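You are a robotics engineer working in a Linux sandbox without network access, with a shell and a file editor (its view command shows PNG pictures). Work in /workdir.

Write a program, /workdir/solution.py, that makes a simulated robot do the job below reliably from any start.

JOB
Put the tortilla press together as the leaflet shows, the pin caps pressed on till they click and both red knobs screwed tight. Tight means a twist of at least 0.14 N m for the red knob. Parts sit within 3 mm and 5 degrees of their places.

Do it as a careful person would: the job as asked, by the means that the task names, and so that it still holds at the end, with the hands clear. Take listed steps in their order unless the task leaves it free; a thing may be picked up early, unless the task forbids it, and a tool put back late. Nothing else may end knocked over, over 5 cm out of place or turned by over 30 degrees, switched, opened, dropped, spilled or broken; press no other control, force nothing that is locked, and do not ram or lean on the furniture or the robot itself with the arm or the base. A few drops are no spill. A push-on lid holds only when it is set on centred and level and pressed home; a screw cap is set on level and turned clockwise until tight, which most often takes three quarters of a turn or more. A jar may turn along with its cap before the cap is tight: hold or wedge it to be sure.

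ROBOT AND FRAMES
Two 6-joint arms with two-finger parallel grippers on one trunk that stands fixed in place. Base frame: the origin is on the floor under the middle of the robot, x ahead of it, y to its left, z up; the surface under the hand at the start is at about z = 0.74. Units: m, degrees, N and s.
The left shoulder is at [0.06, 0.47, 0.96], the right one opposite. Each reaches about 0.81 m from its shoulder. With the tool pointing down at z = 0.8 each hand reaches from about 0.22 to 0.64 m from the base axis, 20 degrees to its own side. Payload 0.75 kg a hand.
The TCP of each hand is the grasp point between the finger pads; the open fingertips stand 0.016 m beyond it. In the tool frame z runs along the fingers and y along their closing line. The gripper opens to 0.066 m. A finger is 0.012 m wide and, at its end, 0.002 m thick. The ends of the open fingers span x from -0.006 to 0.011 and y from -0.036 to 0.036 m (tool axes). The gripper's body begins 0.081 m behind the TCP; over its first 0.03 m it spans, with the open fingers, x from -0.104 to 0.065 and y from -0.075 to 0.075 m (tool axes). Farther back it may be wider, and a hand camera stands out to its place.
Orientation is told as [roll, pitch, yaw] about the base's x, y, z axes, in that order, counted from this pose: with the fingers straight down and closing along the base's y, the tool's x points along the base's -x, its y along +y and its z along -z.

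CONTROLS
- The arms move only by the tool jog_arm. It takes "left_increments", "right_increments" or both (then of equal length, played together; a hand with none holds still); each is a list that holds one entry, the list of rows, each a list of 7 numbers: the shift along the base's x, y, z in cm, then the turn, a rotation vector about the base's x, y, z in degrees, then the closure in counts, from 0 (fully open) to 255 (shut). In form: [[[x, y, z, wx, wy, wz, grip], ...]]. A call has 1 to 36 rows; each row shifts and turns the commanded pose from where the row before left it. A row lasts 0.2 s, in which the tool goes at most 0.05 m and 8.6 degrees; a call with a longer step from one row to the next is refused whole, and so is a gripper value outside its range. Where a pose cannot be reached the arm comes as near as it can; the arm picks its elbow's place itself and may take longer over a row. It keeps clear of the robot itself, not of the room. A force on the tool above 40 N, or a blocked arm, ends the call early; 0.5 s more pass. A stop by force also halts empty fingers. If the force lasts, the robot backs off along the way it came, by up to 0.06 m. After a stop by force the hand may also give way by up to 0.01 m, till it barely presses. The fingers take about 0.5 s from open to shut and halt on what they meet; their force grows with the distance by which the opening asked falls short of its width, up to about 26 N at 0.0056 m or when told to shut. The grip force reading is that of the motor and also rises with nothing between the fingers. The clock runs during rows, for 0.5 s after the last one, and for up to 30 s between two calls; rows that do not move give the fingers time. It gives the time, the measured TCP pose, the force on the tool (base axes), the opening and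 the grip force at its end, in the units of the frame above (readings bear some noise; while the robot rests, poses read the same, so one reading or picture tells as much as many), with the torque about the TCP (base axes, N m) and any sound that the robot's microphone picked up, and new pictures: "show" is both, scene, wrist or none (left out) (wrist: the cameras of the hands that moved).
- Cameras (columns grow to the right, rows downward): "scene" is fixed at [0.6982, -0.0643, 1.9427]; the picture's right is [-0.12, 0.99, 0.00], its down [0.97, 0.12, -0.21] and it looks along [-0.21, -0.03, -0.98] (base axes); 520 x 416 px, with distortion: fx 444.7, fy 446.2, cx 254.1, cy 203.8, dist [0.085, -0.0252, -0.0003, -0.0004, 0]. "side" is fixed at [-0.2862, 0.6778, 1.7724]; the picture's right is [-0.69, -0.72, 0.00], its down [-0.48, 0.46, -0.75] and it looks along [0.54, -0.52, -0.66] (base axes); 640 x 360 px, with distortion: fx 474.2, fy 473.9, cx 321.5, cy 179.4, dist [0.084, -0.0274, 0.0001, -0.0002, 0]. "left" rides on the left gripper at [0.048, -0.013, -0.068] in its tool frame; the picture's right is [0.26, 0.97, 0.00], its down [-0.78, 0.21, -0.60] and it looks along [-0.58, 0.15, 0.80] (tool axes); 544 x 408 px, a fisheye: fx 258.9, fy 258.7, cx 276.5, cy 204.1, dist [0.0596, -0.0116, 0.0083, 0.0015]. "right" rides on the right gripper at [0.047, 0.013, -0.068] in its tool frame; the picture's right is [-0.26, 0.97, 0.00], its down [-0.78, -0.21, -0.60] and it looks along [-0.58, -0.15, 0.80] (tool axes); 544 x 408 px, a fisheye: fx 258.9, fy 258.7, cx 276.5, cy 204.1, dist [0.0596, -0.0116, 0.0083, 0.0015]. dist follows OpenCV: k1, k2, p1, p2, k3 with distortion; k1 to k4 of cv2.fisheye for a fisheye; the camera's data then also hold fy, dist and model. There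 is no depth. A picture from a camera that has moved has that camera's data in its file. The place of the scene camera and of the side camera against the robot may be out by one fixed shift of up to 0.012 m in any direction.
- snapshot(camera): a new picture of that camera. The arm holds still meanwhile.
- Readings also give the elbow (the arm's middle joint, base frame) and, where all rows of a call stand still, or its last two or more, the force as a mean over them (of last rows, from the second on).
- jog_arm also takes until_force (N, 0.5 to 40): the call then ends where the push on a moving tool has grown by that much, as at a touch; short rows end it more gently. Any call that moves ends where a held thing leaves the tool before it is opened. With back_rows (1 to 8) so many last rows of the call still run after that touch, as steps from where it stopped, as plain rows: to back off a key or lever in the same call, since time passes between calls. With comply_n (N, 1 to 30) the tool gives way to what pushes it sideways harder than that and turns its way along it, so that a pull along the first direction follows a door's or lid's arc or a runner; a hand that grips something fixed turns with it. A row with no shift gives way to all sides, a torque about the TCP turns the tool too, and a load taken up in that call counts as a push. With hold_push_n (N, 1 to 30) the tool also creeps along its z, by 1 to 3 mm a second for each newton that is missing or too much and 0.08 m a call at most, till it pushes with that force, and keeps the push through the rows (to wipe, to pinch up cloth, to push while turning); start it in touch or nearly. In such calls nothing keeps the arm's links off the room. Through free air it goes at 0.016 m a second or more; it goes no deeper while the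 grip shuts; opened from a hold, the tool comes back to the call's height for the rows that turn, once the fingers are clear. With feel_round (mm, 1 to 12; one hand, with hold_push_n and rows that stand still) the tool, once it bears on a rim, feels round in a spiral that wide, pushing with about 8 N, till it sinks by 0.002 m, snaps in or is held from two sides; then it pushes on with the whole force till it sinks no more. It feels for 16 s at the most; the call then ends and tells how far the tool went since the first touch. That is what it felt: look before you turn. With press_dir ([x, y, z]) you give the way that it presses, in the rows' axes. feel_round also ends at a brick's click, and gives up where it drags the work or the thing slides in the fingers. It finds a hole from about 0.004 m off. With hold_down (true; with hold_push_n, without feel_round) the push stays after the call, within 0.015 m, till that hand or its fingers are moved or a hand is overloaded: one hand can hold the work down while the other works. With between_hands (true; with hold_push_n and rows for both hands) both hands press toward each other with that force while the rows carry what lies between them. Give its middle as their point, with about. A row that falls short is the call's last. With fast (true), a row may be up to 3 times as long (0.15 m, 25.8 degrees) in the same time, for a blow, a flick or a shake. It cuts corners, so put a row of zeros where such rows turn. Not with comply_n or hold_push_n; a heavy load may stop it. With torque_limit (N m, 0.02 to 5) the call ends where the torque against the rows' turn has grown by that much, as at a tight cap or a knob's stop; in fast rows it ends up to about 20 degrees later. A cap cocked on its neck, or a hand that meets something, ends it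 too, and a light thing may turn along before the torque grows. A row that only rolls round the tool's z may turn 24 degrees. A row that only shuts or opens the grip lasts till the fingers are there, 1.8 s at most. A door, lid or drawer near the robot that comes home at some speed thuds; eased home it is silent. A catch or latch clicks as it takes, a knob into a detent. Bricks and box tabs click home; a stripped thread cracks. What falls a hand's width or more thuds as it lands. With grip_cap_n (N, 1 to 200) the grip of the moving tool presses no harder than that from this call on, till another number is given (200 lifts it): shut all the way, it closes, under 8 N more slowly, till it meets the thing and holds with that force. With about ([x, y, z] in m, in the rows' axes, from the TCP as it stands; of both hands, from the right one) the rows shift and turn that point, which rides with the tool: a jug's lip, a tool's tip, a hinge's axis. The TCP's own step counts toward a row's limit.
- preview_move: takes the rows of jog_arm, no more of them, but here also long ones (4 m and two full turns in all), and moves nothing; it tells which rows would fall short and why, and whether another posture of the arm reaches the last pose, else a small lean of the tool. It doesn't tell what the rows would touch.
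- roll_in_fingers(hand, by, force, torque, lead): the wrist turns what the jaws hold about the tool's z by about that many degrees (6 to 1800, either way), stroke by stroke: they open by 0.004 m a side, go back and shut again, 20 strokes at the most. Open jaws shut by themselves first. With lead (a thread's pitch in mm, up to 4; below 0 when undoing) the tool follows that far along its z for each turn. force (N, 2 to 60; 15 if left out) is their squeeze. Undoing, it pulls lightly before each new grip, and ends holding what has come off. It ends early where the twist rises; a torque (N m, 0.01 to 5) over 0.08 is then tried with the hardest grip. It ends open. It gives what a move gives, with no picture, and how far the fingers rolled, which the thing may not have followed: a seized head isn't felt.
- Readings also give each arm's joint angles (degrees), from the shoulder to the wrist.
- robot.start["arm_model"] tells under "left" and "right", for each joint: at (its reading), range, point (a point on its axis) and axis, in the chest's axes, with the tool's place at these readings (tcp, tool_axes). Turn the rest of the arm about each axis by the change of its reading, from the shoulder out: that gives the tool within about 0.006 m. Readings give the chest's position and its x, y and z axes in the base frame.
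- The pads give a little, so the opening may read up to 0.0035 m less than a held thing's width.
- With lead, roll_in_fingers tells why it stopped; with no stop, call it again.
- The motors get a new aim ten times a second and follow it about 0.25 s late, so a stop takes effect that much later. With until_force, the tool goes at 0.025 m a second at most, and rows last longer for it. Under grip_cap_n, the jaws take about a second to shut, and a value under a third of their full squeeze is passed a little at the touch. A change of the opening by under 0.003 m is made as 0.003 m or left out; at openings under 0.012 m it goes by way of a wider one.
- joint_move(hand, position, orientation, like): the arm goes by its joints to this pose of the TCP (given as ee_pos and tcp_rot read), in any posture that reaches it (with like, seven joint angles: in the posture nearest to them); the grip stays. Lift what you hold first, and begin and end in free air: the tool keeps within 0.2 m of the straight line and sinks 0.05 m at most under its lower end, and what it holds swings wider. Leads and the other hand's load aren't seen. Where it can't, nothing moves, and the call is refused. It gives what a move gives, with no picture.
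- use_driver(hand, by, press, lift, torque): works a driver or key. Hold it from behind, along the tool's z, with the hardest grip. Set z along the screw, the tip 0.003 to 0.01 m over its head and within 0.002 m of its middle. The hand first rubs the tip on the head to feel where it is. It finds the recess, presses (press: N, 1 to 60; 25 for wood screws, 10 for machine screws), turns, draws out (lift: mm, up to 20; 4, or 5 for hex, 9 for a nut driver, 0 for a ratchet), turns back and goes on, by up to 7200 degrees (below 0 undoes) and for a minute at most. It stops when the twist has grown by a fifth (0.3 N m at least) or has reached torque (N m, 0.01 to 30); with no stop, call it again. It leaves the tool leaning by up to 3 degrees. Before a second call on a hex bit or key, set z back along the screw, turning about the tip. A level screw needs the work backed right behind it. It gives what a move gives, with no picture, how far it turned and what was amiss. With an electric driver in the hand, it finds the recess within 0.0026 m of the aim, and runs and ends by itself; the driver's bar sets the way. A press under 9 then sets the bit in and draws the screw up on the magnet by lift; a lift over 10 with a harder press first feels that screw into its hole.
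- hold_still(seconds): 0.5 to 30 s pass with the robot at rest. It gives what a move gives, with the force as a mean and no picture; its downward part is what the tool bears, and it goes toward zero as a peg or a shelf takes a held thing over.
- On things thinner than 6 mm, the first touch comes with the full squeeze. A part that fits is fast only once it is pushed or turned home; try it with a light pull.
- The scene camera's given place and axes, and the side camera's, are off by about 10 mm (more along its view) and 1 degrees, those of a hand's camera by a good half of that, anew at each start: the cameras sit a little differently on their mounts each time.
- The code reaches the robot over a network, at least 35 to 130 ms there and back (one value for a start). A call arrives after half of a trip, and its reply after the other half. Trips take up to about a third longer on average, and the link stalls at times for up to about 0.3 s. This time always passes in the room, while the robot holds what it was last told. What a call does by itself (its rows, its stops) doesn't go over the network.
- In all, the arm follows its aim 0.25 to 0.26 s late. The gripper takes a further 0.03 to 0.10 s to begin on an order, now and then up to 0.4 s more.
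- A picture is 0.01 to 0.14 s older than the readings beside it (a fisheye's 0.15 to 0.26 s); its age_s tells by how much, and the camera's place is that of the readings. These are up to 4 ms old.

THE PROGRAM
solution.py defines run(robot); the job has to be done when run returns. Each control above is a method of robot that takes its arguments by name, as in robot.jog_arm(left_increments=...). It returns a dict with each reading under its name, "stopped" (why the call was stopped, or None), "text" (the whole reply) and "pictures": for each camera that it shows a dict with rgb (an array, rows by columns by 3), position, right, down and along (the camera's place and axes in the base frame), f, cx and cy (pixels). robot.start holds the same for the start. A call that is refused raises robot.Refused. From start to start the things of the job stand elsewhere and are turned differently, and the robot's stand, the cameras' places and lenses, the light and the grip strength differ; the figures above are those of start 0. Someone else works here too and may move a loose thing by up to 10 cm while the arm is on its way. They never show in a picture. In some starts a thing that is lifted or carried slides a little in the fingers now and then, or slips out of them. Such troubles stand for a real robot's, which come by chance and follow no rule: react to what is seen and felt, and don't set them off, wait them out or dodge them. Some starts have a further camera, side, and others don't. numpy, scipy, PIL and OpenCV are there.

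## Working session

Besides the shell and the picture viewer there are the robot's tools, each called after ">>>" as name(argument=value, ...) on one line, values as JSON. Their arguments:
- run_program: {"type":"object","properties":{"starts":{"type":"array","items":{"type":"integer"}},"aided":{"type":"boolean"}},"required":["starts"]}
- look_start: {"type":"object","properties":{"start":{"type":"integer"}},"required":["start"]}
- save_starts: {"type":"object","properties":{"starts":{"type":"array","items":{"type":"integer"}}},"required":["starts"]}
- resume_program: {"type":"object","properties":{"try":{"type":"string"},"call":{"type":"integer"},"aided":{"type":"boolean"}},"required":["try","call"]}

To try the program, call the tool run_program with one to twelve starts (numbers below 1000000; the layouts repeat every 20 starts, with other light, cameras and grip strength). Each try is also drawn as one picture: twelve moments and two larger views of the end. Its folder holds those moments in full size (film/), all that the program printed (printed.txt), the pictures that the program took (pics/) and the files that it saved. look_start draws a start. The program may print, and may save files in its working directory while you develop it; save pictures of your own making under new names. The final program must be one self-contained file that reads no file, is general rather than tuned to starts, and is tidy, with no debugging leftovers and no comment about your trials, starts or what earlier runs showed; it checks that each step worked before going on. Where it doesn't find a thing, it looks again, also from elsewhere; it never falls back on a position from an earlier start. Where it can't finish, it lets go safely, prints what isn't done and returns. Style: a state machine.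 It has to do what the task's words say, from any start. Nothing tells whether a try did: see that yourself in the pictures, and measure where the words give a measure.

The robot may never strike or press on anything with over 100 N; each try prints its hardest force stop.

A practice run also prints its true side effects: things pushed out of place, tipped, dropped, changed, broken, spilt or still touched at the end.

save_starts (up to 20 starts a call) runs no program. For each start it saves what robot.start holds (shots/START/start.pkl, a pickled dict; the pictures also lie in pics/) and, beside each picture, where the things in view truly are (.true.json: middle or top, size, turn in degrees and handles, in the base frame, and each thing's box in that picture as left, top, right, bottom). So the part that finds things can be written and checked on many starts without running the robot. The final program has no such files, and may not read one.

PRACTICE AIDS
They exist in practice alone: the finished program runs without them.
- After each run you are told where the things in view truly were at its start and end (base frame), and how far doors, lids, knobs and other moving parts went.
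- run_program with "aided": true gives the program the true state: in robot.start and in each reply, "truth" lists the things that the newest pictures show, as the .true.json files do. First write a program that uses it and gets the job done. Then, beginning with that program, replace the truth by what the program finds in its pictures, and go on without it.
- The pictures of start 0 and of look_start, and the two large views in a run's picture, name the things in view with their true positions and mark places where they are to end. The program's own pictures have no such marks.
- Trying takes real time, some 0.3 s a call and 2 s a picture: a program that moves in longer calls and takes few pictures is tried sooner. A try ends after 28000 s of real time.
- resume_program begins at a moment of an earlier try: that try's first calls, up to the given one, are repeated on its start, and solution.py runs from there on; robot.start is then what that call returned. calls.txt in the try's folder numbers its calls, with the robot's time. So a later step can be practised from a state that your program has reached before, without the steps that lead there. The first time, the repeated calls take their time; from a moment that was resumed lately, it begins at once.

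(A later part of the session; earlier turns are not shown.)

```bash
cd /workdir && cat src/f_motion.py
```

```text
# ---------------------------------------------------------------- moving the arms

FULL_OPENING = 0.066
CONTACT = np.array([0.002, 0.0, 0.010])
WALL_X, WALL_Y = 0.93, -0.625


class Trouble(Exception):
    """A step didn't work; the state machine takes stock and tries again."""


def finger_points():
    points = []
    for z in (16, 11, 5, -2, -10, -19, -29, -40, -50, -62, -75):
        back = 16 - z
        low, high = max(-3 - 0.36 * back, -27), min(7.5 + 0.25 * back, 21) + 7 * (-56 < z < -38)
        points += itertools.product(np.linspace(low, high, 3), (0.07 * max(-z, 0), min(2.3 + 0.4 * back, 27)), [z])
    return np.array(points) / 1000


FINGER_POINTS = finger_points()
BODY_BALLS = np.array([(x, y, -89, 18) for x in (-9, 7) for y in range(-63, 64, 18)]
                      + [(-8, 0, z, 36) for z in range(-115, -210, -30)]
                      + [(x, y, -81, 18) for x in (32, 51) for y in (-12, 12)]
                      + [(x, y, z, 24) for x, z in ((-88, -113), (-82, -124), (-55, -122)) for y in (-12, 12)]) / 1000


def gripper_balls(opening):
    fingers = np.vstack([(FINGER_POINTS + Y * opening / 2) * (1, side, 1) for side in (1, -1)])
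    return np.vstack([np.c_[fingers, np.zeros(len(fingers))], BODY_BALLS])


def carried(T, points):
    """Points in each of an array of frames."""
    return points @ T[..., :3, :3].swapaxes(-1, -2) + T[..., None, :3, 3]


class Obstacles:
    """Everything that one arm has to keep clear of."""

    def __init__(self, world, side, ignore=(), other_arm=True, extra=(), only=None):
        self.chain, other, self.walled = world.chains[side], SIDES[side == "left"], only is None
        hands = [world.hands[s] for s in ([side] if other_arm else SIDES)]
        parts = [only] if only else [p for p in world.parts if p.known and p.parent not in hands and p not in ignore]
        self.solids = [(p.shape, p.pose()) for p in parts] + list(extra) + world.arm_shapes(other) * other_arm
        self.solids += [(STAND, np.eye(4))] * self.walled

    def of_points(self, points, radii=0.0, table=True):
        """Least clearance, up to 5 cm, in each row of an array of points."""
        gap = np.full(points.shape[:2], 0.09)
        if self.walled:
            gap = np.minimum(np.minimum(WALL_X - points[..., 0], points[..., 1] - WALL_Y), gap)
        if table:
            gap = np.minimum(gap, points[..., 2] - TABLE)
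        low, high = points.min((0, 1)), points.max((0, 1))
        for shape, T in self.solids:
            centre, reach = apply(T, shape.bound[:3]), shape.bound[3] + 0.07
            if norm(centre - np.clip(centre, low, high)) < reach:
                apart = points - centre
                near = np.einsum("nmk,nmk->nm", apart, apart) < reach ** 2
                gap[near] = np.minimum(gap[near], shape.distance((points[near] - T[:3, 3]) @ T[:3, :3]))
        return np.minimum((gap - radii).min(1), 0.05)

    def of_arm(self, q, opening, load=None, table=True):
        """Clearance of the arm in each of the postures, with the points of a load in the tool's frame."""
        T, elbow, wrist = self.chain.links(q)
        balls = gripper_balls(opening)
        if load is not None:
            balls = np.vstack([balls, np.c_[load, np.zeros(len(load))]])
        forearm = wrist[:, None] + np.linspace(0.12, 1, 7)[:, None] * (elbow - wrist)[:, None]
        radii = np.r_[balls[:, 3], [0.036] * 6, 0.06]
        return self.of_points(np.hstack([carried(T, balls[:, :3]), forearm]), radii, table)


def eased(count):
    return (1 - np.cos(np.linspace(0, math.pi, count + 1)[1:])) / 2


class Arm:
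    """Moves one arm in joint space, making up for the sag and the friction of its joints."""

    def __init__(self, rig, side):
        self.rig, self.world, self.side = rig, rig.world, side
        self.chain, self.node, self.flange = (d[side] for d in (rig.world.chains, rig.world.hands, rig.world.flanges))
        self.sign = 1 if side == "left" else -1
        self.opening, self.held = FULL_OPENING, None
        self.home = frame((0.28, 0.4 * self.sign, 0.99), tool_axes(-10 * self.sign, 10))
        self.restart()

    def restart(self, aim=None):
        """The robot has set the commanded pose anew: to this posture, or to about where the arm is."""
        self.aim, self.play, self.strain = self.flange.q if aim is None else aim, np.zeros(6), np.zeros(6)
        self.trim, self.cover = np.zeros((6, 2)), np.tile(np.diag(np.radians([0.2, 0.08]) ** 2), (6, 1, 1))
        self.unsettle(0.5 if aim is None else 0.1)
        self.take_stock()

    def unsettle(self, degrees):
        self.cover[:, 0, 0] += np.radians(degrees) ** 2

    def droop(self, q):
        sag, band = self.chain.droop(q)
        return sag + self.trim[:, 0], np.clip(band + self.trim[:, 1], 0.4 * band, 1.7 * band)

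    def take_stock(self, free=True):
        """Go on from where the arm has got to. In free air, what a moved joint falls short by tells its sag and its
        friction."""
        self.meant = self.flange.q
        sag, band = self.droop(self.meant)
        miss = self.meant - self.aim - sag + band * self.play
        for j in np.flatnonzero((np.abs(self.play) > 0.99) & free):
            h, cover = np.array([1, -self.play[j]]), self.cover[j] + np.diag(np.radians([0.03, 0.015]) ** 2)
            gain = cover @ h / (h @ cover @ h + math.radians(0.08 if j < 3 else 0.12) ** 2)
            self.trim[j] += gain * miss[j]
            self.cover[j] = cover - np.outer(gain, h @ cover)
        sag, band = self.droop(self.meant)
        self.play = np.clip((self.aim - self.meant + sag) / band, -0.98, 0.98)
        self.strain = (self.aim - self.meant + sag - band * self.play) * (not free)

    def pose(self):
        return self.node.pose()

    def posture(self):
        return self.world.posture(self.side)

    def intended(self):
        return self.chain.pose(self.meant + self.flange.local) @ self.node.local

    def solve(self, T):
        return self.chain.solve(T @ inv(self.node.local))

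    def width(self):
        return self.world.state[self.side][1]

    def load(self):
        return apply(self.held.local, self.held.shape.points) if self.held else None

    def row(self, twist=np.zeros(6)):
        closure = round(255 * (1 - min(self.opening / FULL_OPENING, 1)))
        return [float(v) for v in np.r_[twist[:3] * 100, np.degrees(twist[3:])]] + [closure]

    def rows(self, path, force=np.zeros(3), point=CONTACT):
        """Rows that lead through these postures, and wind the joints up to push with a force at a point of the tool."""
        rows, before = [], self.strain
        for q, share in zip(np.array(path) - self.flange.local, eased(min(len(path), 4)).tolist() + [1] * len(path)):
            strain = before * (1 - share)
            if np.any(force):
                strain += share * force @ self.chain.jacobian(q, apply(self.chain.pose(q), point))[:3] / self.chain.STIFFNESS
            self.play = np.clip(self.play + (q + strain - self.meant - self.strain) / 6e-4, -1, 1)
            sag, band = self.droop(q)
            aim = q + strain - sag + band * self.play
            aim[2] = max(aim[2], self.chain.bend + 0.1)
            twist = twist_to(self.chain.pose(self.aim), self.chain.pose(aim))
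            count = math.ceil(max(norm(twist[:3]) / 0.048, norm(twist[3:]) / 0.145, 1))
            rows += [self.row(twist / count)] * count
            self.cover[:, 0, 0] += math.radians(0.15) ** 2 * np.abs(q - self.meant).max()
            self.aim, self.meant, self.strain = aim, q, strain
        return rows

    def follow(self, path, free=True, **options):
        self.rig.play({self: self.rows(path)}, free, **options)

    def push(self, T, force, point=CONTACT, step=0.004):
        """Move in touch with something, pushing with this force."""
        self.rig.play({self: self.rows(self.straight(T, step), force, point)}, free=False)

    def relax(self, force=np.zeros(3)):
        """Stop pressing, but for this force, so that the hand doesn't jump when it opens."""
        if np.abs(self.strain).max() > 0.002:
            self.rig.play({self: self.rows([self.posture()] * 3, force)}, free=False)

    def roll(self, q, degrees, force=np.zeros(3), free=False):
        """Go to the posture q, but with the last joint at this angle."""
        start = self.meant + self.flange.local
        goal = np.r_[q[:5], math.radians(degrees)]
        path = np.linspace(start, goal, math.ceil(abs(goal[5] - start[5]) / 0.135 + 0.01) + 1)[1:]
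        self.rig.play({self: self.rows(path, force)}, free)

    def straight(self, T, step=0.012):
        """Postures along the straight way from where the arm is meant to be to the pose T."""
        start = self.intended()
        twist = twist_to(start, T)
        count = math.ceil(max(1.5 * norm(twist[:3]) / step, norm(twist[3:]) / (6 * step), 1))
        path = self.solve(np.array([nudged(start, twist * u) for u in eased(count)]))
        jumps = np.diff(np.vstack([self.meant + self.flange.local, path]), axis=0)
        if self.chain.margin(path).min() < -6 or np.abs(jumps).max() > 0.8:
            raise Trouble(f"the {self.side} hand can't reach along its way")
        return path

    def line(self, T, step=0.012, free=True, **options):
        self.follow(self.straight(T, step), free, **options)

    def error(self, T, point=np.zeros(3)):
        return norm(apply(T, point) - apply(self.pose(), point)) + 0.04 * norm(twist_to(self.pose(), T)[3:])

    def settle(self, T, tolerance=0.001, point=np.zeros(3), tries=4):
        """Correct until a point in the tool's frame is where the pose T puts it."""
        for _ in range(tries):
            if self.error(T, point) < tolerance:
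                break
            if self.error(T, point) > 0.03:
                raise Trouble(f"the {self.side} hand is held up")
            self.line(T)
        note("settled", self.side, _, "%.1f" % (self.error(T, point) * 1000))  #D

    def between(self, a, b):
        """Postures along the straight way in joint space, at a pace that suits the load."""
        T = self.chain.pose(np.linspace(a, b, 6))
        moves = np.array([twist_to(A, B) for A, B in zip(T, T[1:])])
        pace = 0.8 if self.held else 1.0
        size = max(norm(moves[:, :3], axis=1).max() / 0.04, norm(moves[:, 3:], axis=1).max() / 0.13) * 5
        return a + eased(math.ceil(1.4 * max(size, np.abs(b - a).max() / 0.2) / pace) + 1)[:, None] * (b - a)

    def raised(self, q, height):
        """A posture like q with the wrist at least that high, and drawn in where it wouldn't reach."""
        T = self.chain.pose(q)
        T[2, 3] = max(T[2, 3], TABLE + height)
        wrist = T[:3, 3] - T[:3, 2] * self.chain.hand - self.chain.shoulder
        longest = math.sqrt(max(0.595 ** 2 - wrist[2] ** 2, 0.01))
        T[:2, 3] -= wrist[:2] * max(0, 1 - longest / norm(wrist[:2]))
        return np.clip(self.chain.solve(T), self.chain.LOW, self.chain.HIGH)

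    def route(self, goal, opening):
        """A way in joint space that keeps clear of everything, or None."""
        start, obstacles, load = self.posture(), Obstacles(self.world, self.side), self.load()
        ends = obstacles.of_arm(np.array([start, goal]), opening, load)
        ways = [[]] + [[self.raised(start, h), self.raised(goal, h)] for h in (0.1, 0.14, 0.18, 0.22, 0.26, 0.31)]
        for _ in range(40):
            height, noise = self.world.rng.uniform(0.12, 0.32), self.world.rng.normal(size=6) * 0.3
            ways.append([self.raised(q, height) for q in (start, (start + goal) / 2 + noise, goal)])
        for margin, vias in itertools.product((0.022, 0.008), ways):
            stops = [start, *vias, goal]
            legs = [self.between(a, b) for a, b in zip(stops, stops[1:]) if np.abs(a - b).max() > 1e-3]
            path = np.vstack([[start], *legs, [goal]])
            probe = np.vstack([path, (path[1:] + path[:-1]) / 2])
            tips = self.chain.pose(probe)[:, :3, 3]
            needed = np.min([gap - 0.001 + 0.15 * np.maximum(norm(tips - tip, axis=1) - 0.02, 0)
                             for gap, tip in zip(ends, tips[[0, len(path) - 1]])], 0)
            if np.all(obstacles.of_arm(probe, opening, load) > np.minimum(needed, margin)):
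                return path[1:]
        return None

    def travel(self, T, opening=None):
        """Go to the pose T by a clear way; an empty hand takes the given opening."""
        if opening is not None and not self.held:
            self.opening = opening
        path = self.route(self.solve(T), max(self.width(), self.opening))
        if path is None:
            raise Trouble(f"no clear way for the {self.side} hand")
        self.follow(path)

    def park(self):
        if self.error(self.home) > 0.03:
            self.travel(self.home, FULL_OPENING)

    def grip(self, opening, most=200):
        self.opening = opening
        self.rig.play({self: [self.row()] * 3}, free=False, grip_cap_n=most)

    def twist(self):
        """The torque on the tool about the vertical."""
        return self.rig.reply[self.side + "_wrist_torque"][2]


class Rig:
    """The link to the robot: every call's readings and pictures go into the world."""

    def __init__(self, robot):
        self.robot, self.world, self.reply = robot, World(robot.start), robot.start
        self.arms = {s: Arm(self, s) for s in SIDES}
        self.heard, self.in_step = "", False

    def call(self, name, **arguments):
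        try:
            self.reply = getattr(self.robot, name)(**arguments)
        except self.robot.Refused as refusal:
            raise Trouble(f"the robot refused {name}: {refusal}")
        self.world.set_state(self.world.read_state(self.reply))
        self.heard += str(self.reply.get("heard") or "")
        return self.reply

    def play(self, rows, free=True, **options):
        """Play rows for one arm or both."""
        count = max(len(r) for r in rows.values())
        rows = {arm: r + [arm.row()] * (count - len(r)) for arm, r in rows.items()}
        for first in range(0, count, 36):
            batch = {arm.side + "_increments": [r[first:first + 36]] for arm, r in rows.items()}
            stopped = self.call("jog_arm", **batch, **options)["stopped"]
            if stopped:
                for arm in self.arms.values():
                    arm.restart()
                self.in_step = False
                raise Trouble(stopped)
        for arm in rows:
            arm.take_stock(free)

    def push(self, goals):
        """Move arms in touch with something: each to its pose, pushing with its force."""
        paths = {arm: list(arm.straight(T, 0.004)) for arm, (T, _) in goals.items()}
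        count = max(4, *map(len, paths.values()))
        self.play({arm: arm.rows(path + path[-1:] * (count - len(path)), goals[arm][1]) for arm, path in paths.items()}, False)

    def unfold(self):
        """Bring both arms home by their joints, which also makes their commanded poses known."""
        for arm in self.arms.values():
            angles = Rotation.from_matrix(arm.home[:3, :3] @ TOOL_DOWN).as_euler("xyz", degrees=True)
            self.call("joint_move", hand=arm.side, position=arm.home[:3, 3].tolist(), orientation=angles.tolist())
            arm.restart(None if self.reply["stopped"] else arm.chain.solve(arm.home))
        self.in_step = True

    def shoot(self, *cameras):
        """New pictures, taken with the arms at rest."""
        arms = [self.arms[c] for c in cameras if c in SIDES]
        found = {}
        if arms:
            self.play({arm: [arm.row()] for arm in arms}, free=False, show="wrist")
            found.update(self.reply["pictures"])
        for camera in cameras:
            if camera not in found:
                found.update(self.robot.snapshot(camera=camera)["pictures"])
        return [self.world.picture(camera, found[camera]) for camera in cameras]
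```

```bash
cd /workdir && cat src/g_plan.py
```

```text
# ---------------------------------------------------------------- planning

NEVER = 1000.0
LOOSE = ("plate", "lever", "tall", "short", "pin", "knob", "cap")


class Grasp:
    """A way to hold a part: the tool's pose in the part's frame. Only some are fit for mounting the part."""

    def __init__(self, point, closing, lean, width, cost, mounts=True, tilt=0):
        z = turn(closing, lean) @ -Z
        R = turn(X, tilt) @ np.c_[np.cross(closing, z), closing, z]
        self.point, self.width, self.cost, self.mounts = np.array(point) / 1000, width / 1000, cost, mounts
        self.tool = frame(self.point - R @ CONTACT, R)


def both_ways(*values):
    return sorted({*values, *(-v for v in values)})


def upright_grasps(*heights):
    return [Grasp((0, 0, height), closing, lean, width, cost + 1.5 * k + (lean / 30) ** 2, abs(lean) < 50)
            for closing, width, cost in ((X, 30, 0), (Y, 20, 3)) for k, height in enumerate(heights)
            for lean in both_ways(0, 15, 25, 35, 45, 55)]


def bar_grasps(point):
    return [Grasp(point, Y * s, lean, 30, (lean / 22) ** 2) for s in (1, -1) for lean in both_ways(0, 10, 20, 30, 40)]


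def drag_grasps(places, height):
    """Along a bar that stays on the table; the hand may also tilt across it, to reach farther."""
    return [Grasp((x, 0, height), Y * s, lean, 31 + abs(tilt) / 7, (lean / 25) ** 2 + abs(tilt) / 4, False, tilt)
            for x in places for s in (1, -1) for lean in both_ways(0, 20, 40) for tilt in both_ways(0, 10, 20)]


def axial_grasps(point, toward):
    """For parts that are pushed home along their x axis: the hand leans that way."""
    return [Grasp(point, Y * s, -toward * lean * s, 22, ((lean - 32) / 12) ** 2 if lean > 22 else 1, lean > 22)
            for s in (1, -1) for lean in (-45, -20, 0, 15, 26, 32, 39, 48)]


GRASPS = {
    "tall": upright_grasps(62, 88), "short": upright_grasps(57),
    "plate": bar_grasps((9, 0, 28)), "lever": bar_grasps((1, 0, 14)),
    "pin": axial_grasps((-2, 0, 0), 1), "cap": axial_grasps((3, 0, 0), -1),
    "knob": [Grasp((-2, 0, 22), Y, 0, 34, 0)] + [Grasp((lean / 40, 0, 22 + abs(lean) / 14), Y, lean, 34, (lean / 30) ** 2, False)
                                                 for lean in both_ways(18, 35, 43, 48, 51, 54)],
}
DRAG_GRASPS = {
    "base": [Grasp((x, 0, 26), Y * s, lean, 40, (lean / 15) ** 2) for x in (118, -118) for s in (1, -1) for lean in both_ways(0, 15, 25)],
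    "plate": drag_grasps((-45, 9, 65), 34),
    "lever": drag_grasps((-110, -60, 0, 60, 100), 17),
}
DRAG_FORCES = {"base": 6.0, "plate": 1.5, "lever": 0.5}
ALIKE = {kind: np.array([frame(R=turn(axis, 360 * k / count)) for k in range(count)]) for kind, axis, count in (
    ("tall", Z, 2), ("short", Z, 2), ("plate", Z, 1), ("lever", Z, 1), ("pin", X, 24), ("cap", X, 8), ("knob", Z, 30))}


def backed(T, distance):
    """Tool poses drawn back, half along the fingers and half upward."""
    T = np.array(T)
    T[..., :3, 3] += unit(Z - T[..., :3, 2]) * distance
    return T


def lifted(T, height):
    T = np.array(T)
    T[..., 2, 3] += height
    return T


def strain(chain, q):
    """How awkward postures are."""
    margin = chain.margin(q)
    return np.where(margin < -4, NEVER, (np.maximum(20 - margin, 0) / 10) ** 2 + 4 * np.maximum(-margin, 0))


def crowding(gap, least=0.001):
    return np.where(gap < least, NEVER, np.maximum(0.012 - gap, 0) * 200)


class Station:
    """Where a part is taken or put: `ways` holds, for each variant, the part's poses from its rest to free air.
    `costs` tells for each side, grasp and variant how well it suits."""

    def __init__(self, world, kind, ways, extra=0.0, cost=0.0, sides=SIDES):
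        self.world, self.kind, self.ways, self.cost, self.checked = world, kind, ways, cost, False
        tools = ways[None] @ np.array([g.tool for g in GRASPS[kind]])[:, None, None]
        tools = np.concatenate([backed(tools[:, :, :1], 0.05), tools], 2)
        level = np.abs(tools[:, :, 1, 2, 1]) < 0.3
        self.costs, self.q = np.full((2,) + level.shape, NEVER), np.zeros((2,) + tools.shape[:3] + (6,))
        for k, side in enumerate(SIDES):
            if side in sides:
                chain = world.chains[side]
                self.q[k, level] = chain.solve(tools[level])
                smooth = np.abs(np.diff(self.q[k], axis=2)).max((2, 3)) < 1.0
                cost = strain(chain, self.q[k]).max(2) + extra + 10 * np.abs(tools[:, :, 1, 2, 1])
                self.costs[k] = np.where(level & smooth, cost, NEVER)

    @classmethod
    def resting(cls, world, kind, T, skews=(0,), **options):
        """A free-standing part. With skews, it may also be taken a little askew, and turns as the fingers shut."""
        middle = apply(T, SHAPES[kind].bound[:3])
        poses = np.vstack([turned(T, Z, skew, middle) @ ALIKE[kind] for skew in skews])
        extra = np.repeat(np.abs(skews) * 0.3, len(ALIKE[kind]))
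        return cls(world, kind, np.stack([poses, lifted(poses, 0.03)], 1), extra, **options)

    def check(self, ignore):
        """Add what the surroundings cost."""
        for k, side in enumerate(SIDES):
            obstacles = Obstacles(self.world, side, ignore, other_arm=False)
            for g, grasp in enumerate(GRASPS[self.kind]):
                live = self.costs[k, g] < NEVER
                if live.any():
                    q = self.q[k, g, live]
                    gap = obstacles.of_arm(q.reshape(-1, 6), grasp.width + 0.016).reshape(len(q), -1)
                    self.costs[k, g, live] += crowding(gap.min(1))
        self.checked = True

    def mounting(self):
        """What it costs each side and grasp to mount the part here."""
        return self.costs.min(2) + [g.cost if g.mounts else NEVER for g in GRASPS[self.kind]]


class Carry:
    """One trip of a part in a hand: how it is taken, and to which poses it is brought."""

    def __init__(self, part, side, grasp, taken, way, mounts, cost):
        self.part, self.side, self.grasp, self.taken = part, side, grasp, taken
        self.way, self.mounts, self.cost = way, mounts, cost


class Drag:
    """A part's slide over the table through some poses, with the loose parts that are in the way."""

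    def __init__(self, part, side, grasp, poses, blockers, cost):
        self.part, self.side, self.grasp, self.poses, self.blockers, self.cost = part, side, grasp, poses, blockers, cost


class Planner:
    """Plans how parts get to their seats, by way of free places on the table where one grasp won't do.
    `reserved` is room to be kept free; `whim` is how freely it strays from the best grasp."""

    def __init__(self, world):
        self.world, self.rng = world, world.rng
        self.reserved, self.whim = [], 0.2

    def free_places(self, part, nearby=False, count=140):
        world, rest = self.world, RESTS[part.kind][0]
        xy = self.rng.uniform((0.22, -0.56), (0.66, 0.56), (900, 2))
        xy[::3] = self.rng.uniform((0.22, -0.2), (0.5, 0.2), (300, 2))
        yaws = self.rng.uniform(0, 360, len(xy))
        if nearby:
            xy = part.pose()[:2, 3] + self.rng.normal(size=xy.shape) * 0.11
            yaws = heading(part.pose()[:3, 0]) + self.rng.normal(size=len(xy)) * 40
        poses = np.array([flat(x, y, yaw) @ rest for (x, y), yaw in zip(xy, yaws)])
        points = carried(poses, part.shape.points[::max(1, len(part.shape.points) // 60)])
        gap = Obstacles(world, "left", [part], other_arm=False).of_points(points, table=False)
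        room = Obstacles(world, "left", world.parts, False, self.reserved).of_points(points, table=False)
        good = np.flatnonzero((gap > 0.022) & (room > 0.008) & (points[..., 1].max(1) < 0.58))[:count]
        fees = (30 if part.kind == "pin" else 6) + (0.05 - gap) * 200 + (0.05 - room) * 80 + self.rng.uniform(0, 0.5, len(gap))
        return [Station.resting(world, part.kind, poses[i], cost=fees[i]) for i in good]

    def carry(self, part, seat, ignore=(), aside=False):
        """The next trip toward the seat, or None. With `aside` the part is only to be put out of the way."""
        kind, ignore = part.kind, [part, *ignore]
        grasps, skews = GRASPS[kind], (0, 12, -12, 22, -22) if kind in ("tall", "short") else (0,)
        origin = Station.resting(self.world, kind, part.pose(), skews)
        origin.check(ignore)
        holding, mounting = np.array([g.cost for g in grasps]), seat.mounting() + self.rng.uniform(0, self.whim, len(grasps))
        direct = origin.costs.min(2) + mounting + NEVER * aside
        places = self.free_places(part) if direct.min() > 9 and origin.costs.min() < NEVER else []
        chain, cost = [], direct.min()
        choice = np.unravel_index(np.argmin(direct), direct.shape)
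        while places:
            trip = self.by_way_of(places, origin.costs.min(2), holding, mounting, aside)
            unchecked = [p for p in trip[1] if not p.checked]
            if trip[0] >= cost:
                break
            if not unchecked:
                cost, chain, choice = trip
                break
            for place in unchecked:
                place.check(ignore)
        note("carry", kind, "cost %.1f" % cost, "direct %.1f" % direct.min(), choice, [p.ways[0, 0, :2, 3] for p in chain])  #D
        if cost >= NEVER:
            return None
        goal = chain[0] if chain else seat
        return Carry(part, SIDES[choice[0]], grasps[choice[1]], inv(part.pose()) @ origin.ways[np.argmin(origin.costs[choice]), 0],
                     goal.ways[np.argmin(goal.costs[choice])], not chain, cost)

    def hold(self, part, sides):
        """The best way to take hold of a part that is in its seat: (side, grasp, turn of the part)."""
        grasps, station = GRASPS[part.kind], Station.resting(self.world, part.kind, part.pose(), sides=sides)
        station.check([part])
        costs = station.mounting() + self.rng.uniform(0, self.whim, len(grasps))
        choice = np.unravel_index(np.argmin(costs), costs.shape)
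        if costs[choice] >= NEVER:
            raise Trouble(f"no hand can get at the {part.kind}")
        return SIDES[choice[0]], grasps[choice[1]], inv(part.pose()) @ station.ways[np.argmin(station.costs[choice]), 0]

    def way_down(self, arm):
        """The poses by which a hand can put what it holds on a free place."""
        choice = SIDES.index(arm.side), GRASPS[arm.held.kind].index(arm.grasp)
        places = sorted(self.free_places(arm.held), key=lambda p: p.cost + p.costs[choice].min())
        for place in places[:25]:
            place.check([arm.held])
        place = min(places[:25], key=lambda p: p.cost + p.costs[choice].min(), default=None)
        if place is None or place.costs[choice].min() >= NEVER:
            raise Trouble(f"there is no place to put the {arm.held.kind} down")
        return place.ways[np.argmin(place.costs[choice])]

    def haul(self, part, seat):
        """A drag to a free place from which the part can be taken to the seat, or None."""
        places = self.free_places(part, nearby=True) + self.free_places(part)
        goals = [(p.ways[0, 0], p.cost + (p.costs.min(2) + seat.mounting()).min() + 20 * norm((p.ways[0, 0] - part.pose())[:3, 3]))
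                 for p in places]
        goals = [goal for goal in sorted(goals, key=lambda goal: goal[1])[:25] if goal[1] < NEVER]
        return self.drag(part, goals, 1200) if goals else None

    @staticmethod
    def by_way_of(places, taking, holding, mounting, aside):
        """The cheapest way over one or two of the places: (cost, places, first side and grasp)."""
        at = np.array([p.costs.min(2).ravel() for p in places])
        fees, hold = np.array([p.cost for p in places]), np.tile(holding, 2) * 0.5
        last = fees + np.minimum((at + mounting.ravel()).min(1), 60 if aside else NEVER)
        onward = at + hold + last[:, None]
        second = fees + (at + onward.min(0)).min(1)
        first = at + hold + np.minimum(last, second)[:, None] + taking.ravel()
        p, g = np.unravel_index(np.argmin(first), first.shape)
        chain = [places[p]]
        if second[p] < last[p]:
            chain.append(places[np.argmin(onward[:, np.argmin(at[p] + onward.min(0))])])
        return first[p, g], chain, np.unravel_index(g, taking.shape)

    def loose_parts(self):
        return [p for p in self.world.parts if p.known and p.kind in LOOSE and p.parent is None]

    def gap(self, part, poses, shape):
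        """How near a shape comes to a part in any of these poses."""
        return Obstacles(self.world, "left", (), False, only=part).of_points(carried(poses, shape.points), table=False).min()

    def drag(self, part, goals, tries=600):
        """The best way found to slide a part to one of the (pose, cost) goals, or None."""
        world, start, u = self.world, part.pose(), np.linspace(0, 1, 13)
        others, options = [p for p in self.loose_parts() if p is not part], []
        holds = [(side, grasp) for side, chain in world.chains.items() for grasp in DRAG_GRASPS[part.kind]
                 if chain.margin(chain.solve(np.array([start @ grasp.tool, backed(start @ grasp.tool, 0.055)]))).min() > 0]
        for _ in range(tries * bool(holds)):
            (goal, fee), (side, grasp) = goals[self.rng.integers(len(goals))], holds[self.rng.integers(len(holds))]
            a, b = apply(start, grasp.point), apply(goal, grasp.point)
            bulge = self.rng.normal(size=3) * (0.2, 0.2, 0) * norm(b - a)
            held = a + u[:, None] * (b - a) + (4 * u * (1 - u))[:, None] * bulge
            swing = wrap(heading(goal[:3, 0]) - heading(start[:3, 0])) * (u + self.rng.uniform(-0.8, 0.8) * u * (1 - u))
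            poses = np.tile(np.eye(4), (len(u), 1, 1))
            poses[:, :3, :3] = spin(2, np.radians(swing)) @ start[:3, :3]
            poses[:, :3, 3] = held - poses[:, :3, :3] @ grasp.point
            fee += grasp.cost + 12 * twisting(poses, grasp.point, part.shape.bound[3]) + abs(swing[-1]) / 45
            q = world.chains[side].solve(np.vstack([backed(poses[:1] @ grasp.tool, 0.05), poses @ grasp.tool]))
            cost = fee + strain(world.chains[side], q).max()
            if cost < NEVER and np.abs(np.diff(q, axis=0)).max() < 1:
                options.append((cost, side, grasp, poses, q))
        best = None
        note("drag options", part.kind, len(goals), len(holds), len(options))  #D
        for cost, side, grasp, poses, q in sorted(options, key=lambda o: o[0])[:120]:
            if best and cost > best.cost:
                break
            rim = carried(poses, part.shape.P[part.shape.rank < 220 / len(part.shape.P)])

            def gaps(obstacles):
                return np.minimum(obstacles.of_points(rim, table=False), obstacles.of_arm(q[1:], grasp.width + 0.01, table=False))

            fixed = gaps(Obstacles(world, side, [part, *others], other_arm=False))
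            if fixed.min() > min(0.012, fixed[0] - 0.001):
                near = [(p, gaps(Obstacles(world, side, other_arm=False, only=p))) for p in others]
                blockers = [p for p, gap in near if gap.min() < min(0.016, max(gap[0] - 0.001, 0.005))]
                cost += 100 * max(0.04 - fixed[3:].min(), 0) + sum(9 if p.shape.bound[3] > 0.1 else 3 for p in blockers)
                if not best or cost < best.cost:
                    best = Drag(part, side, grasp, poses, blockers, cost)
        return best

    def viewpoint(self, arm, targets, toward=None, distance=0.17, extra=()):
        """A pose from which the hand's camera sees these points, if possible from the direction `toward`:
        (cost, pose)."""
        world, count, targets = self.world, 500, np.atleast_2d(targets)
        tools = np.array([frame(R=tool_axes(*angles)) for angles in self.rng.uniform((-180, -20, -25), (180, 60, 25), (count, 3))])
        sight = tools[:, :3, :3] @ unit(np.array([-0.3, 0.08 * arm.sign, 1]))
        far = distance * self.rng.uniform(0.85, 1.2, count) * np.where(np.arange(count) % 3, 1, 1.7)
        eyes = targets.mean(0) - sight * far[:, None]
        tools[:, :3, 3] = eyes - tools[:, :3, :3] @ world.cameras[arm.side].local[:3, 3]
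        q = arm.chain.solve(tools)
        cost = 0.5 * strain(arm.chain, q) + 4 * far / distance + 0.4 * np.abs(q - arm.posture()).max(1)
        if toward is not None:
            cost += 8 * (1 + sight @ unit(toward))
        order = [k for k in np.argsort(cost)[:80] if cost[k] < 100]
        if not order:
            return NEVER, None
        obstacles = Obstacles(world, arm.side, extra=extra)
        gaps = obstacles.of_arm(q[order], arm.opening, arm.load())
        for k, gap in zip(order, gaps):
            view = frame(-eyes[k])
            rays = targets - eyes[k]
            hits = cast_all([(s, view @ T) for s, T in obstacles.solids], unit(rays))[0]
            cost[k] += NEVER * (gap < 0.022) + 10 * np.mean(hits < norm(rays, axis=1) - 0.012)
        k = min(order, key=lambda k: cost[k])
        return cost[k], tools[k]


def twisting(poses, point, radius):
    """The hardest twist on the fingers while a flat thing slides along these poses, as a share of its worst."""
    shift = np.diff(poses[:, :2, 3], axis=0)
    swing = np.diff(np.unwrap(np.arctan2(poses[:, 1, 0], poses[:, 0, 0]))) * radius
    arm = (poses[:-1, :3, :3] @ point)[:, :2] / radius
    moment = swing - (arm[:, 0] * shift[:, 1] - arm[:, 1] * shift[:, 0])
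    return np.max(np.abs(moment) / (np.hypot(norm(shift, axis=1), swing) + 1e-6))
```

```bash
cd /workdir && cat src/h_skills.py
```

```text
# ---------------------------------------------------------------- looking, taking and putting

SURVEY = ((0.34, 0.16, 0.95, -45, 10), (0.48, 0.21, 0.95, -90, 20), (0.33, 0.13, 0.97, 20, 0),
          (0.45, 0.30, 0.98, 0, 22), (0.30, 0.38, 0.95, -15, -12), (0.42, 0.36, 0.96, -55, 5))


def about(point, origin, sigma):
    """Covariance at a frame's origin of shifts, and of turns about another point."""
    A = np.block([[np.eye(3), cross_matrix(point - origin)], [np.zeros((3, 3)), np.eye(3)]]) * sigma
    return A @ A.T


def swung(T, a, b, centre):
    """T turned about `centre` the shortest way that takes the direction a to b."""
    axis = np.cross(a, b)
    return turned(T, unit(axis), math.degrees(math.atan2(norm(axis), a @ b)), centre)


class Skills:
    """What the hands can do with loose parts."""

    def __init__(self, robot):
        self.rig = Rig(robot)
        self.world, self.arms = self.rig.world, self.rig.arms
        self.planner, self.base = Planner(self.world), self.world.of_kind("base")[0]

    def other(self, arm):
        return self.arms[SIDES[arm.side == "left"]]

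    def park(self):
        """Bring both hands home; one that is hemmed in goes last."""
        for arm in sorted(self.arms.values(), key=lambda arm: arm.route(arm.solve(arm.home), FULL_OPENING) is None):
            arm.park()

    def look(self, *cameras):
        """Take pictures and follow all parts in them. Returns the parts that were seen."""
        seen, world = set(), self.world
        self.pictures = self.rig.shoot(*cameras)
        for picture in self.pictures:
            before = dev_before(world)  #D
            fits = world.observe(picture, sorted(world.parts[1:], key=lambda p: p.parent in world.hands.values()))
            seen |= {part for part, edges in fits.items() if edges.taken}
            dev_overlay(world, picture, fits, before)  #D
        return seen

    def sweep(self, jitter=0.0):
        """Pictures of the whole table from both hands."""
        pictures = []
        for place in SURVEY:
            x, y, z, yaw, lean = place + self.world.rng.uniform(-1, 1, 5) * (0.02, 0.01, 0, 25, 4) * jitter
            goals = {arm: frame((x, y * arm.sign, z), tool_axes(yaw * arm.sign, lean)) for arm in self.arms.values()}
            self.rig.play({arm: arm.rows(arm.between(arm.posture(), arm.solve(T))) for arm, T in goals.items()})
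            pictures += self.rig.shoot(*SIDES)
        return pictures

    def watch(self, targets, toward=None, arms=None, distance=0.17, extra=()):
        """Bring a free hand's camera to where it sees these points. Returns the arm, or None."""
        options = [(*self.planner.viewpoint(arm, targets, toward, distance, extra), arm) for arm in arms or self.arms.values()]
        cost, T, arm = min(options, key=lambda option: option[0])
        note("watch", arm.side, "%.1f" % cost)  #D
        if cost >= NEVER or arm.route(arm.solve(T), arm.opening) is None:
            return None
        arm.travel(T)
        return arm

    def sight(self, arm, part):
        """Look at a part with this hand's camera, to be sure where it is."""
        for _ in range(2):
            if part in self.look(arm.side):
                return
            if part.doubt >= 2:
                break
        part.doubt = max(part.doubt, 2)
        raise Trouble(f"the {part.kind} isn't where it was")

    def reach_for(self, arm, part, grasp, taken=np.eye(4), spare=0.018):
        """Bring the open fingers round a part, and shut them."""
        direction = part.pose()[:3, 0]

        def target():
            if part.pose()[:3, 0] @ direction < 0:
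                raise Trouble(f"the {part.kind} lies the other way round")
            return part.pose() @ taken @ grasp.tool

        arm.travel(backed(target(), 0.055), grasp.width + spare)
        self.sight(arm, part)
        arm.line(backed(target(), 0.022))
        self.sight(arm, part)
        arm.settle(backed(target(), 0.022), 0.002)
        arm.line(target(), 0.008)
        arm.settle(target(), 0.0012, tries=2)
        arm.grip(0.0)
        note("gripped", part.kind, "%.1f" % (arm.width() * 1000), "force", self.rig.reply[arm.side + "_gripper_force"])  #D
        if not -0.0055 < arm.width() - grasp.width < 0.003:
            self.let_go(arm, grasp.width + spare)
            self.world.loosen(part, TABLE_PLAY)
            raise Trouble(f"the {part.kind} wasn't gripped squarely")

    def grab(self, arm, part, grasp, taken):
        """Take hold of a part; from now on it is followed in the hand's frame."""
        askew = min(angle(taken, alike) for alike in ALIKE[part.kind]) > 5
        self.reach_for(arm, part, grasp, taken, 0.028 if askew else 0.018)
        local = inv(arm.pose()) @ part.pose() @ taken
        local = swung(local, local[:3, :3] @ grasp.tool[:3, 1], Y, apply(local, grasp.point))
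        local = shifted(local, -Y * apply(local, grasp.point)[1])
        self.world.put(part, arm.node, local, self.in_fingers(part, local, (3 if askew else 1.2, 0.6, 1.0), (0.8, 1.5, 1.2)),
                       self.in_fingers(part, local, (3, 0.2, 3), (1, 6, 1)))
        arm.held, arm.grasp = part, grasp

    def pick_up(self, arm, part, grasp, taken):
        self.grab(arm, part, grasp, taken)
        arm.unsettle(part.shape.bound[3] * 4)
        arm.line(lifted(arm.pose(), 0.03))
        self.check_hold(arm)

    @staticmethod
    def in_fingers(part, local, mm, degrees):
        cover = about(CONTACT, local[:3, 3], sigmas(mm, degrees))
        if part.kind in ("knob", "pin"):
            axis = np.r_[0, 0, 0, local[:3, 2 if part.kind == "knob" else 0]]
            keep = np.eye(6) - np.outer(axis, axis)
            cover = keep @ cover @ keep
        return cover

    def check_hold(self, arm):
        if arm.width() < arm.grasp.width - 0.008:
            raise Trouble(f"the {arm.held.kind} slipped out of the {arm.side} hand")

    def bring(self, arm, T):
        """Carry the held part to the pose T. It may slide in the fingers on the way."""
        arm.travel(T @ inv(arm.held.local))
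        self.check_hold(arm)
        self.world.loosen(arm.held, self.in_fingers(arm.held, arm.held.local, (0.6, 0.1, 0.6), (0.2, 1.2, 0.2)))

    def align(self, arm, goal, cameras, tolerance=0.001, point=np.zeros(3), needed=(), tries=4):
        """Look and correct until a point of the held part is where the pose goal() puts it."""
        part, missing = arm.held, {arm.held, *needed}
        for attempt in range(tries):
            missing -= self.look(*cameras)
            if any(p.doubt >= 2 for p in missing):
                break
            T, spot = goal() @ inv(part.local), apply(part.local, point)
            error = arm.error(T, spot)
            note("align", part.kind, attempt, "%.1f" % (error * 1000), twist_to(arm.pose(), T) * np.r_[[1000] * 3, [57.3] * 3], [p.kind for p in missing])  #D
            if error > tolerance:
                arm.line(T)
                arm.settle(T, tolerance, spot)
            if error < 3 * tolerance and not missing:
                return
        if missing:
            raise Trouble("can't make out the " + " and the ".join(p.kind for p in missing))

    def let_go(self, arm, opening, force=np.zeros(3)):
        arm.relax(force)
        arm.grip(min(opening, FULL_OPENING))
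        arm.line(backed(arm.pose(), 0.05))

    def release(self, arm, parent, local, sigma, play=TABLE_PLAY, force=np.zeros(3)):
        """Open the hand, leaving the held part at this pose in the parent's frame."""
        part = arm.held
        arm.unsettle(part.shape.bound[3] * 4)
        self.world.put(part, parent, local, sigma, play)
        arm.held = None
        self.let_go(arm, arm.grasp.width + 0.016, force)
        return part

    def put_down(self, arm, way):
        self.bring(arm, way[-1])
        self.align(arm, lambda: lifted(way[0], 0.012), [arm.side], 0.003, tries=2)
        arm.line(lifted(way[0], -0.001) @ inv(arm.held.local), 0.005, free=False)
        T = arm.held.pose()
        part = self.release(arm, None, shifted(way[0], (T - way[0])[:3, 3] * (1, 1, 0)), sigmas((2, 2, 0.2), (0.1, 0.1, 3)))
        self.sight(arm, part)

    def slide(self, drag):
        """Drag a heavy or distant part over the table."""
        arm, part, grasp, poses, force = self.arms[drag.side], drag.part, drag.grasp, drag.poses, DRAG_FORCES[drag.part.kind]
        self.reach_for(arm, part, grasp, spare=0.010)
        hold = inv(part.pose()) @ arm.pose()
        offset = twist_to(poses[0], part.pose()) * (1, 1, 0, 0, 0, 1)
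        stops = [arm.solve(nudged(T, offset * u) @ hold) for T, u in zip(poses, np.linspace(1, 0, len(poses)))]
        count = math.ceil(max(np.sum(norm(np.diff(poses[:, :3, 3], axis=0), axis=1)) / 0.008, angle(poses[0], poses[-1]) / 2.5)) + 4
        path = np.array([np.interp(eased(count), np.linspace(0, 1, len(stops)), q) for q in np.transpose(stops)]).T
        pulls = unit(np.gradient(arm.chain.pose(path)[:, :3, 3], axis=0)) * force * ramp(np.arange(count), -1, 3)[:, None]
        try:
            self.rig.play({arm: [row for q, pull in zip(path, pulls) for row in arm.rows([q], pull)]}, free=False)
        finally:
            T = arm.pose() @ inv(hold)
            self.world.put(part, None, flat(T[0, 3], T[1, 3], heading(T[:3, 0])),
                           about(T[:3, :3] @ grasp.point, 0, sigmas((5, 5, 0.2), (0.05, 0.05, 8))))
        self.let_go(arm, grasp.width + 0.010)
        self.sight(arm, part)
```

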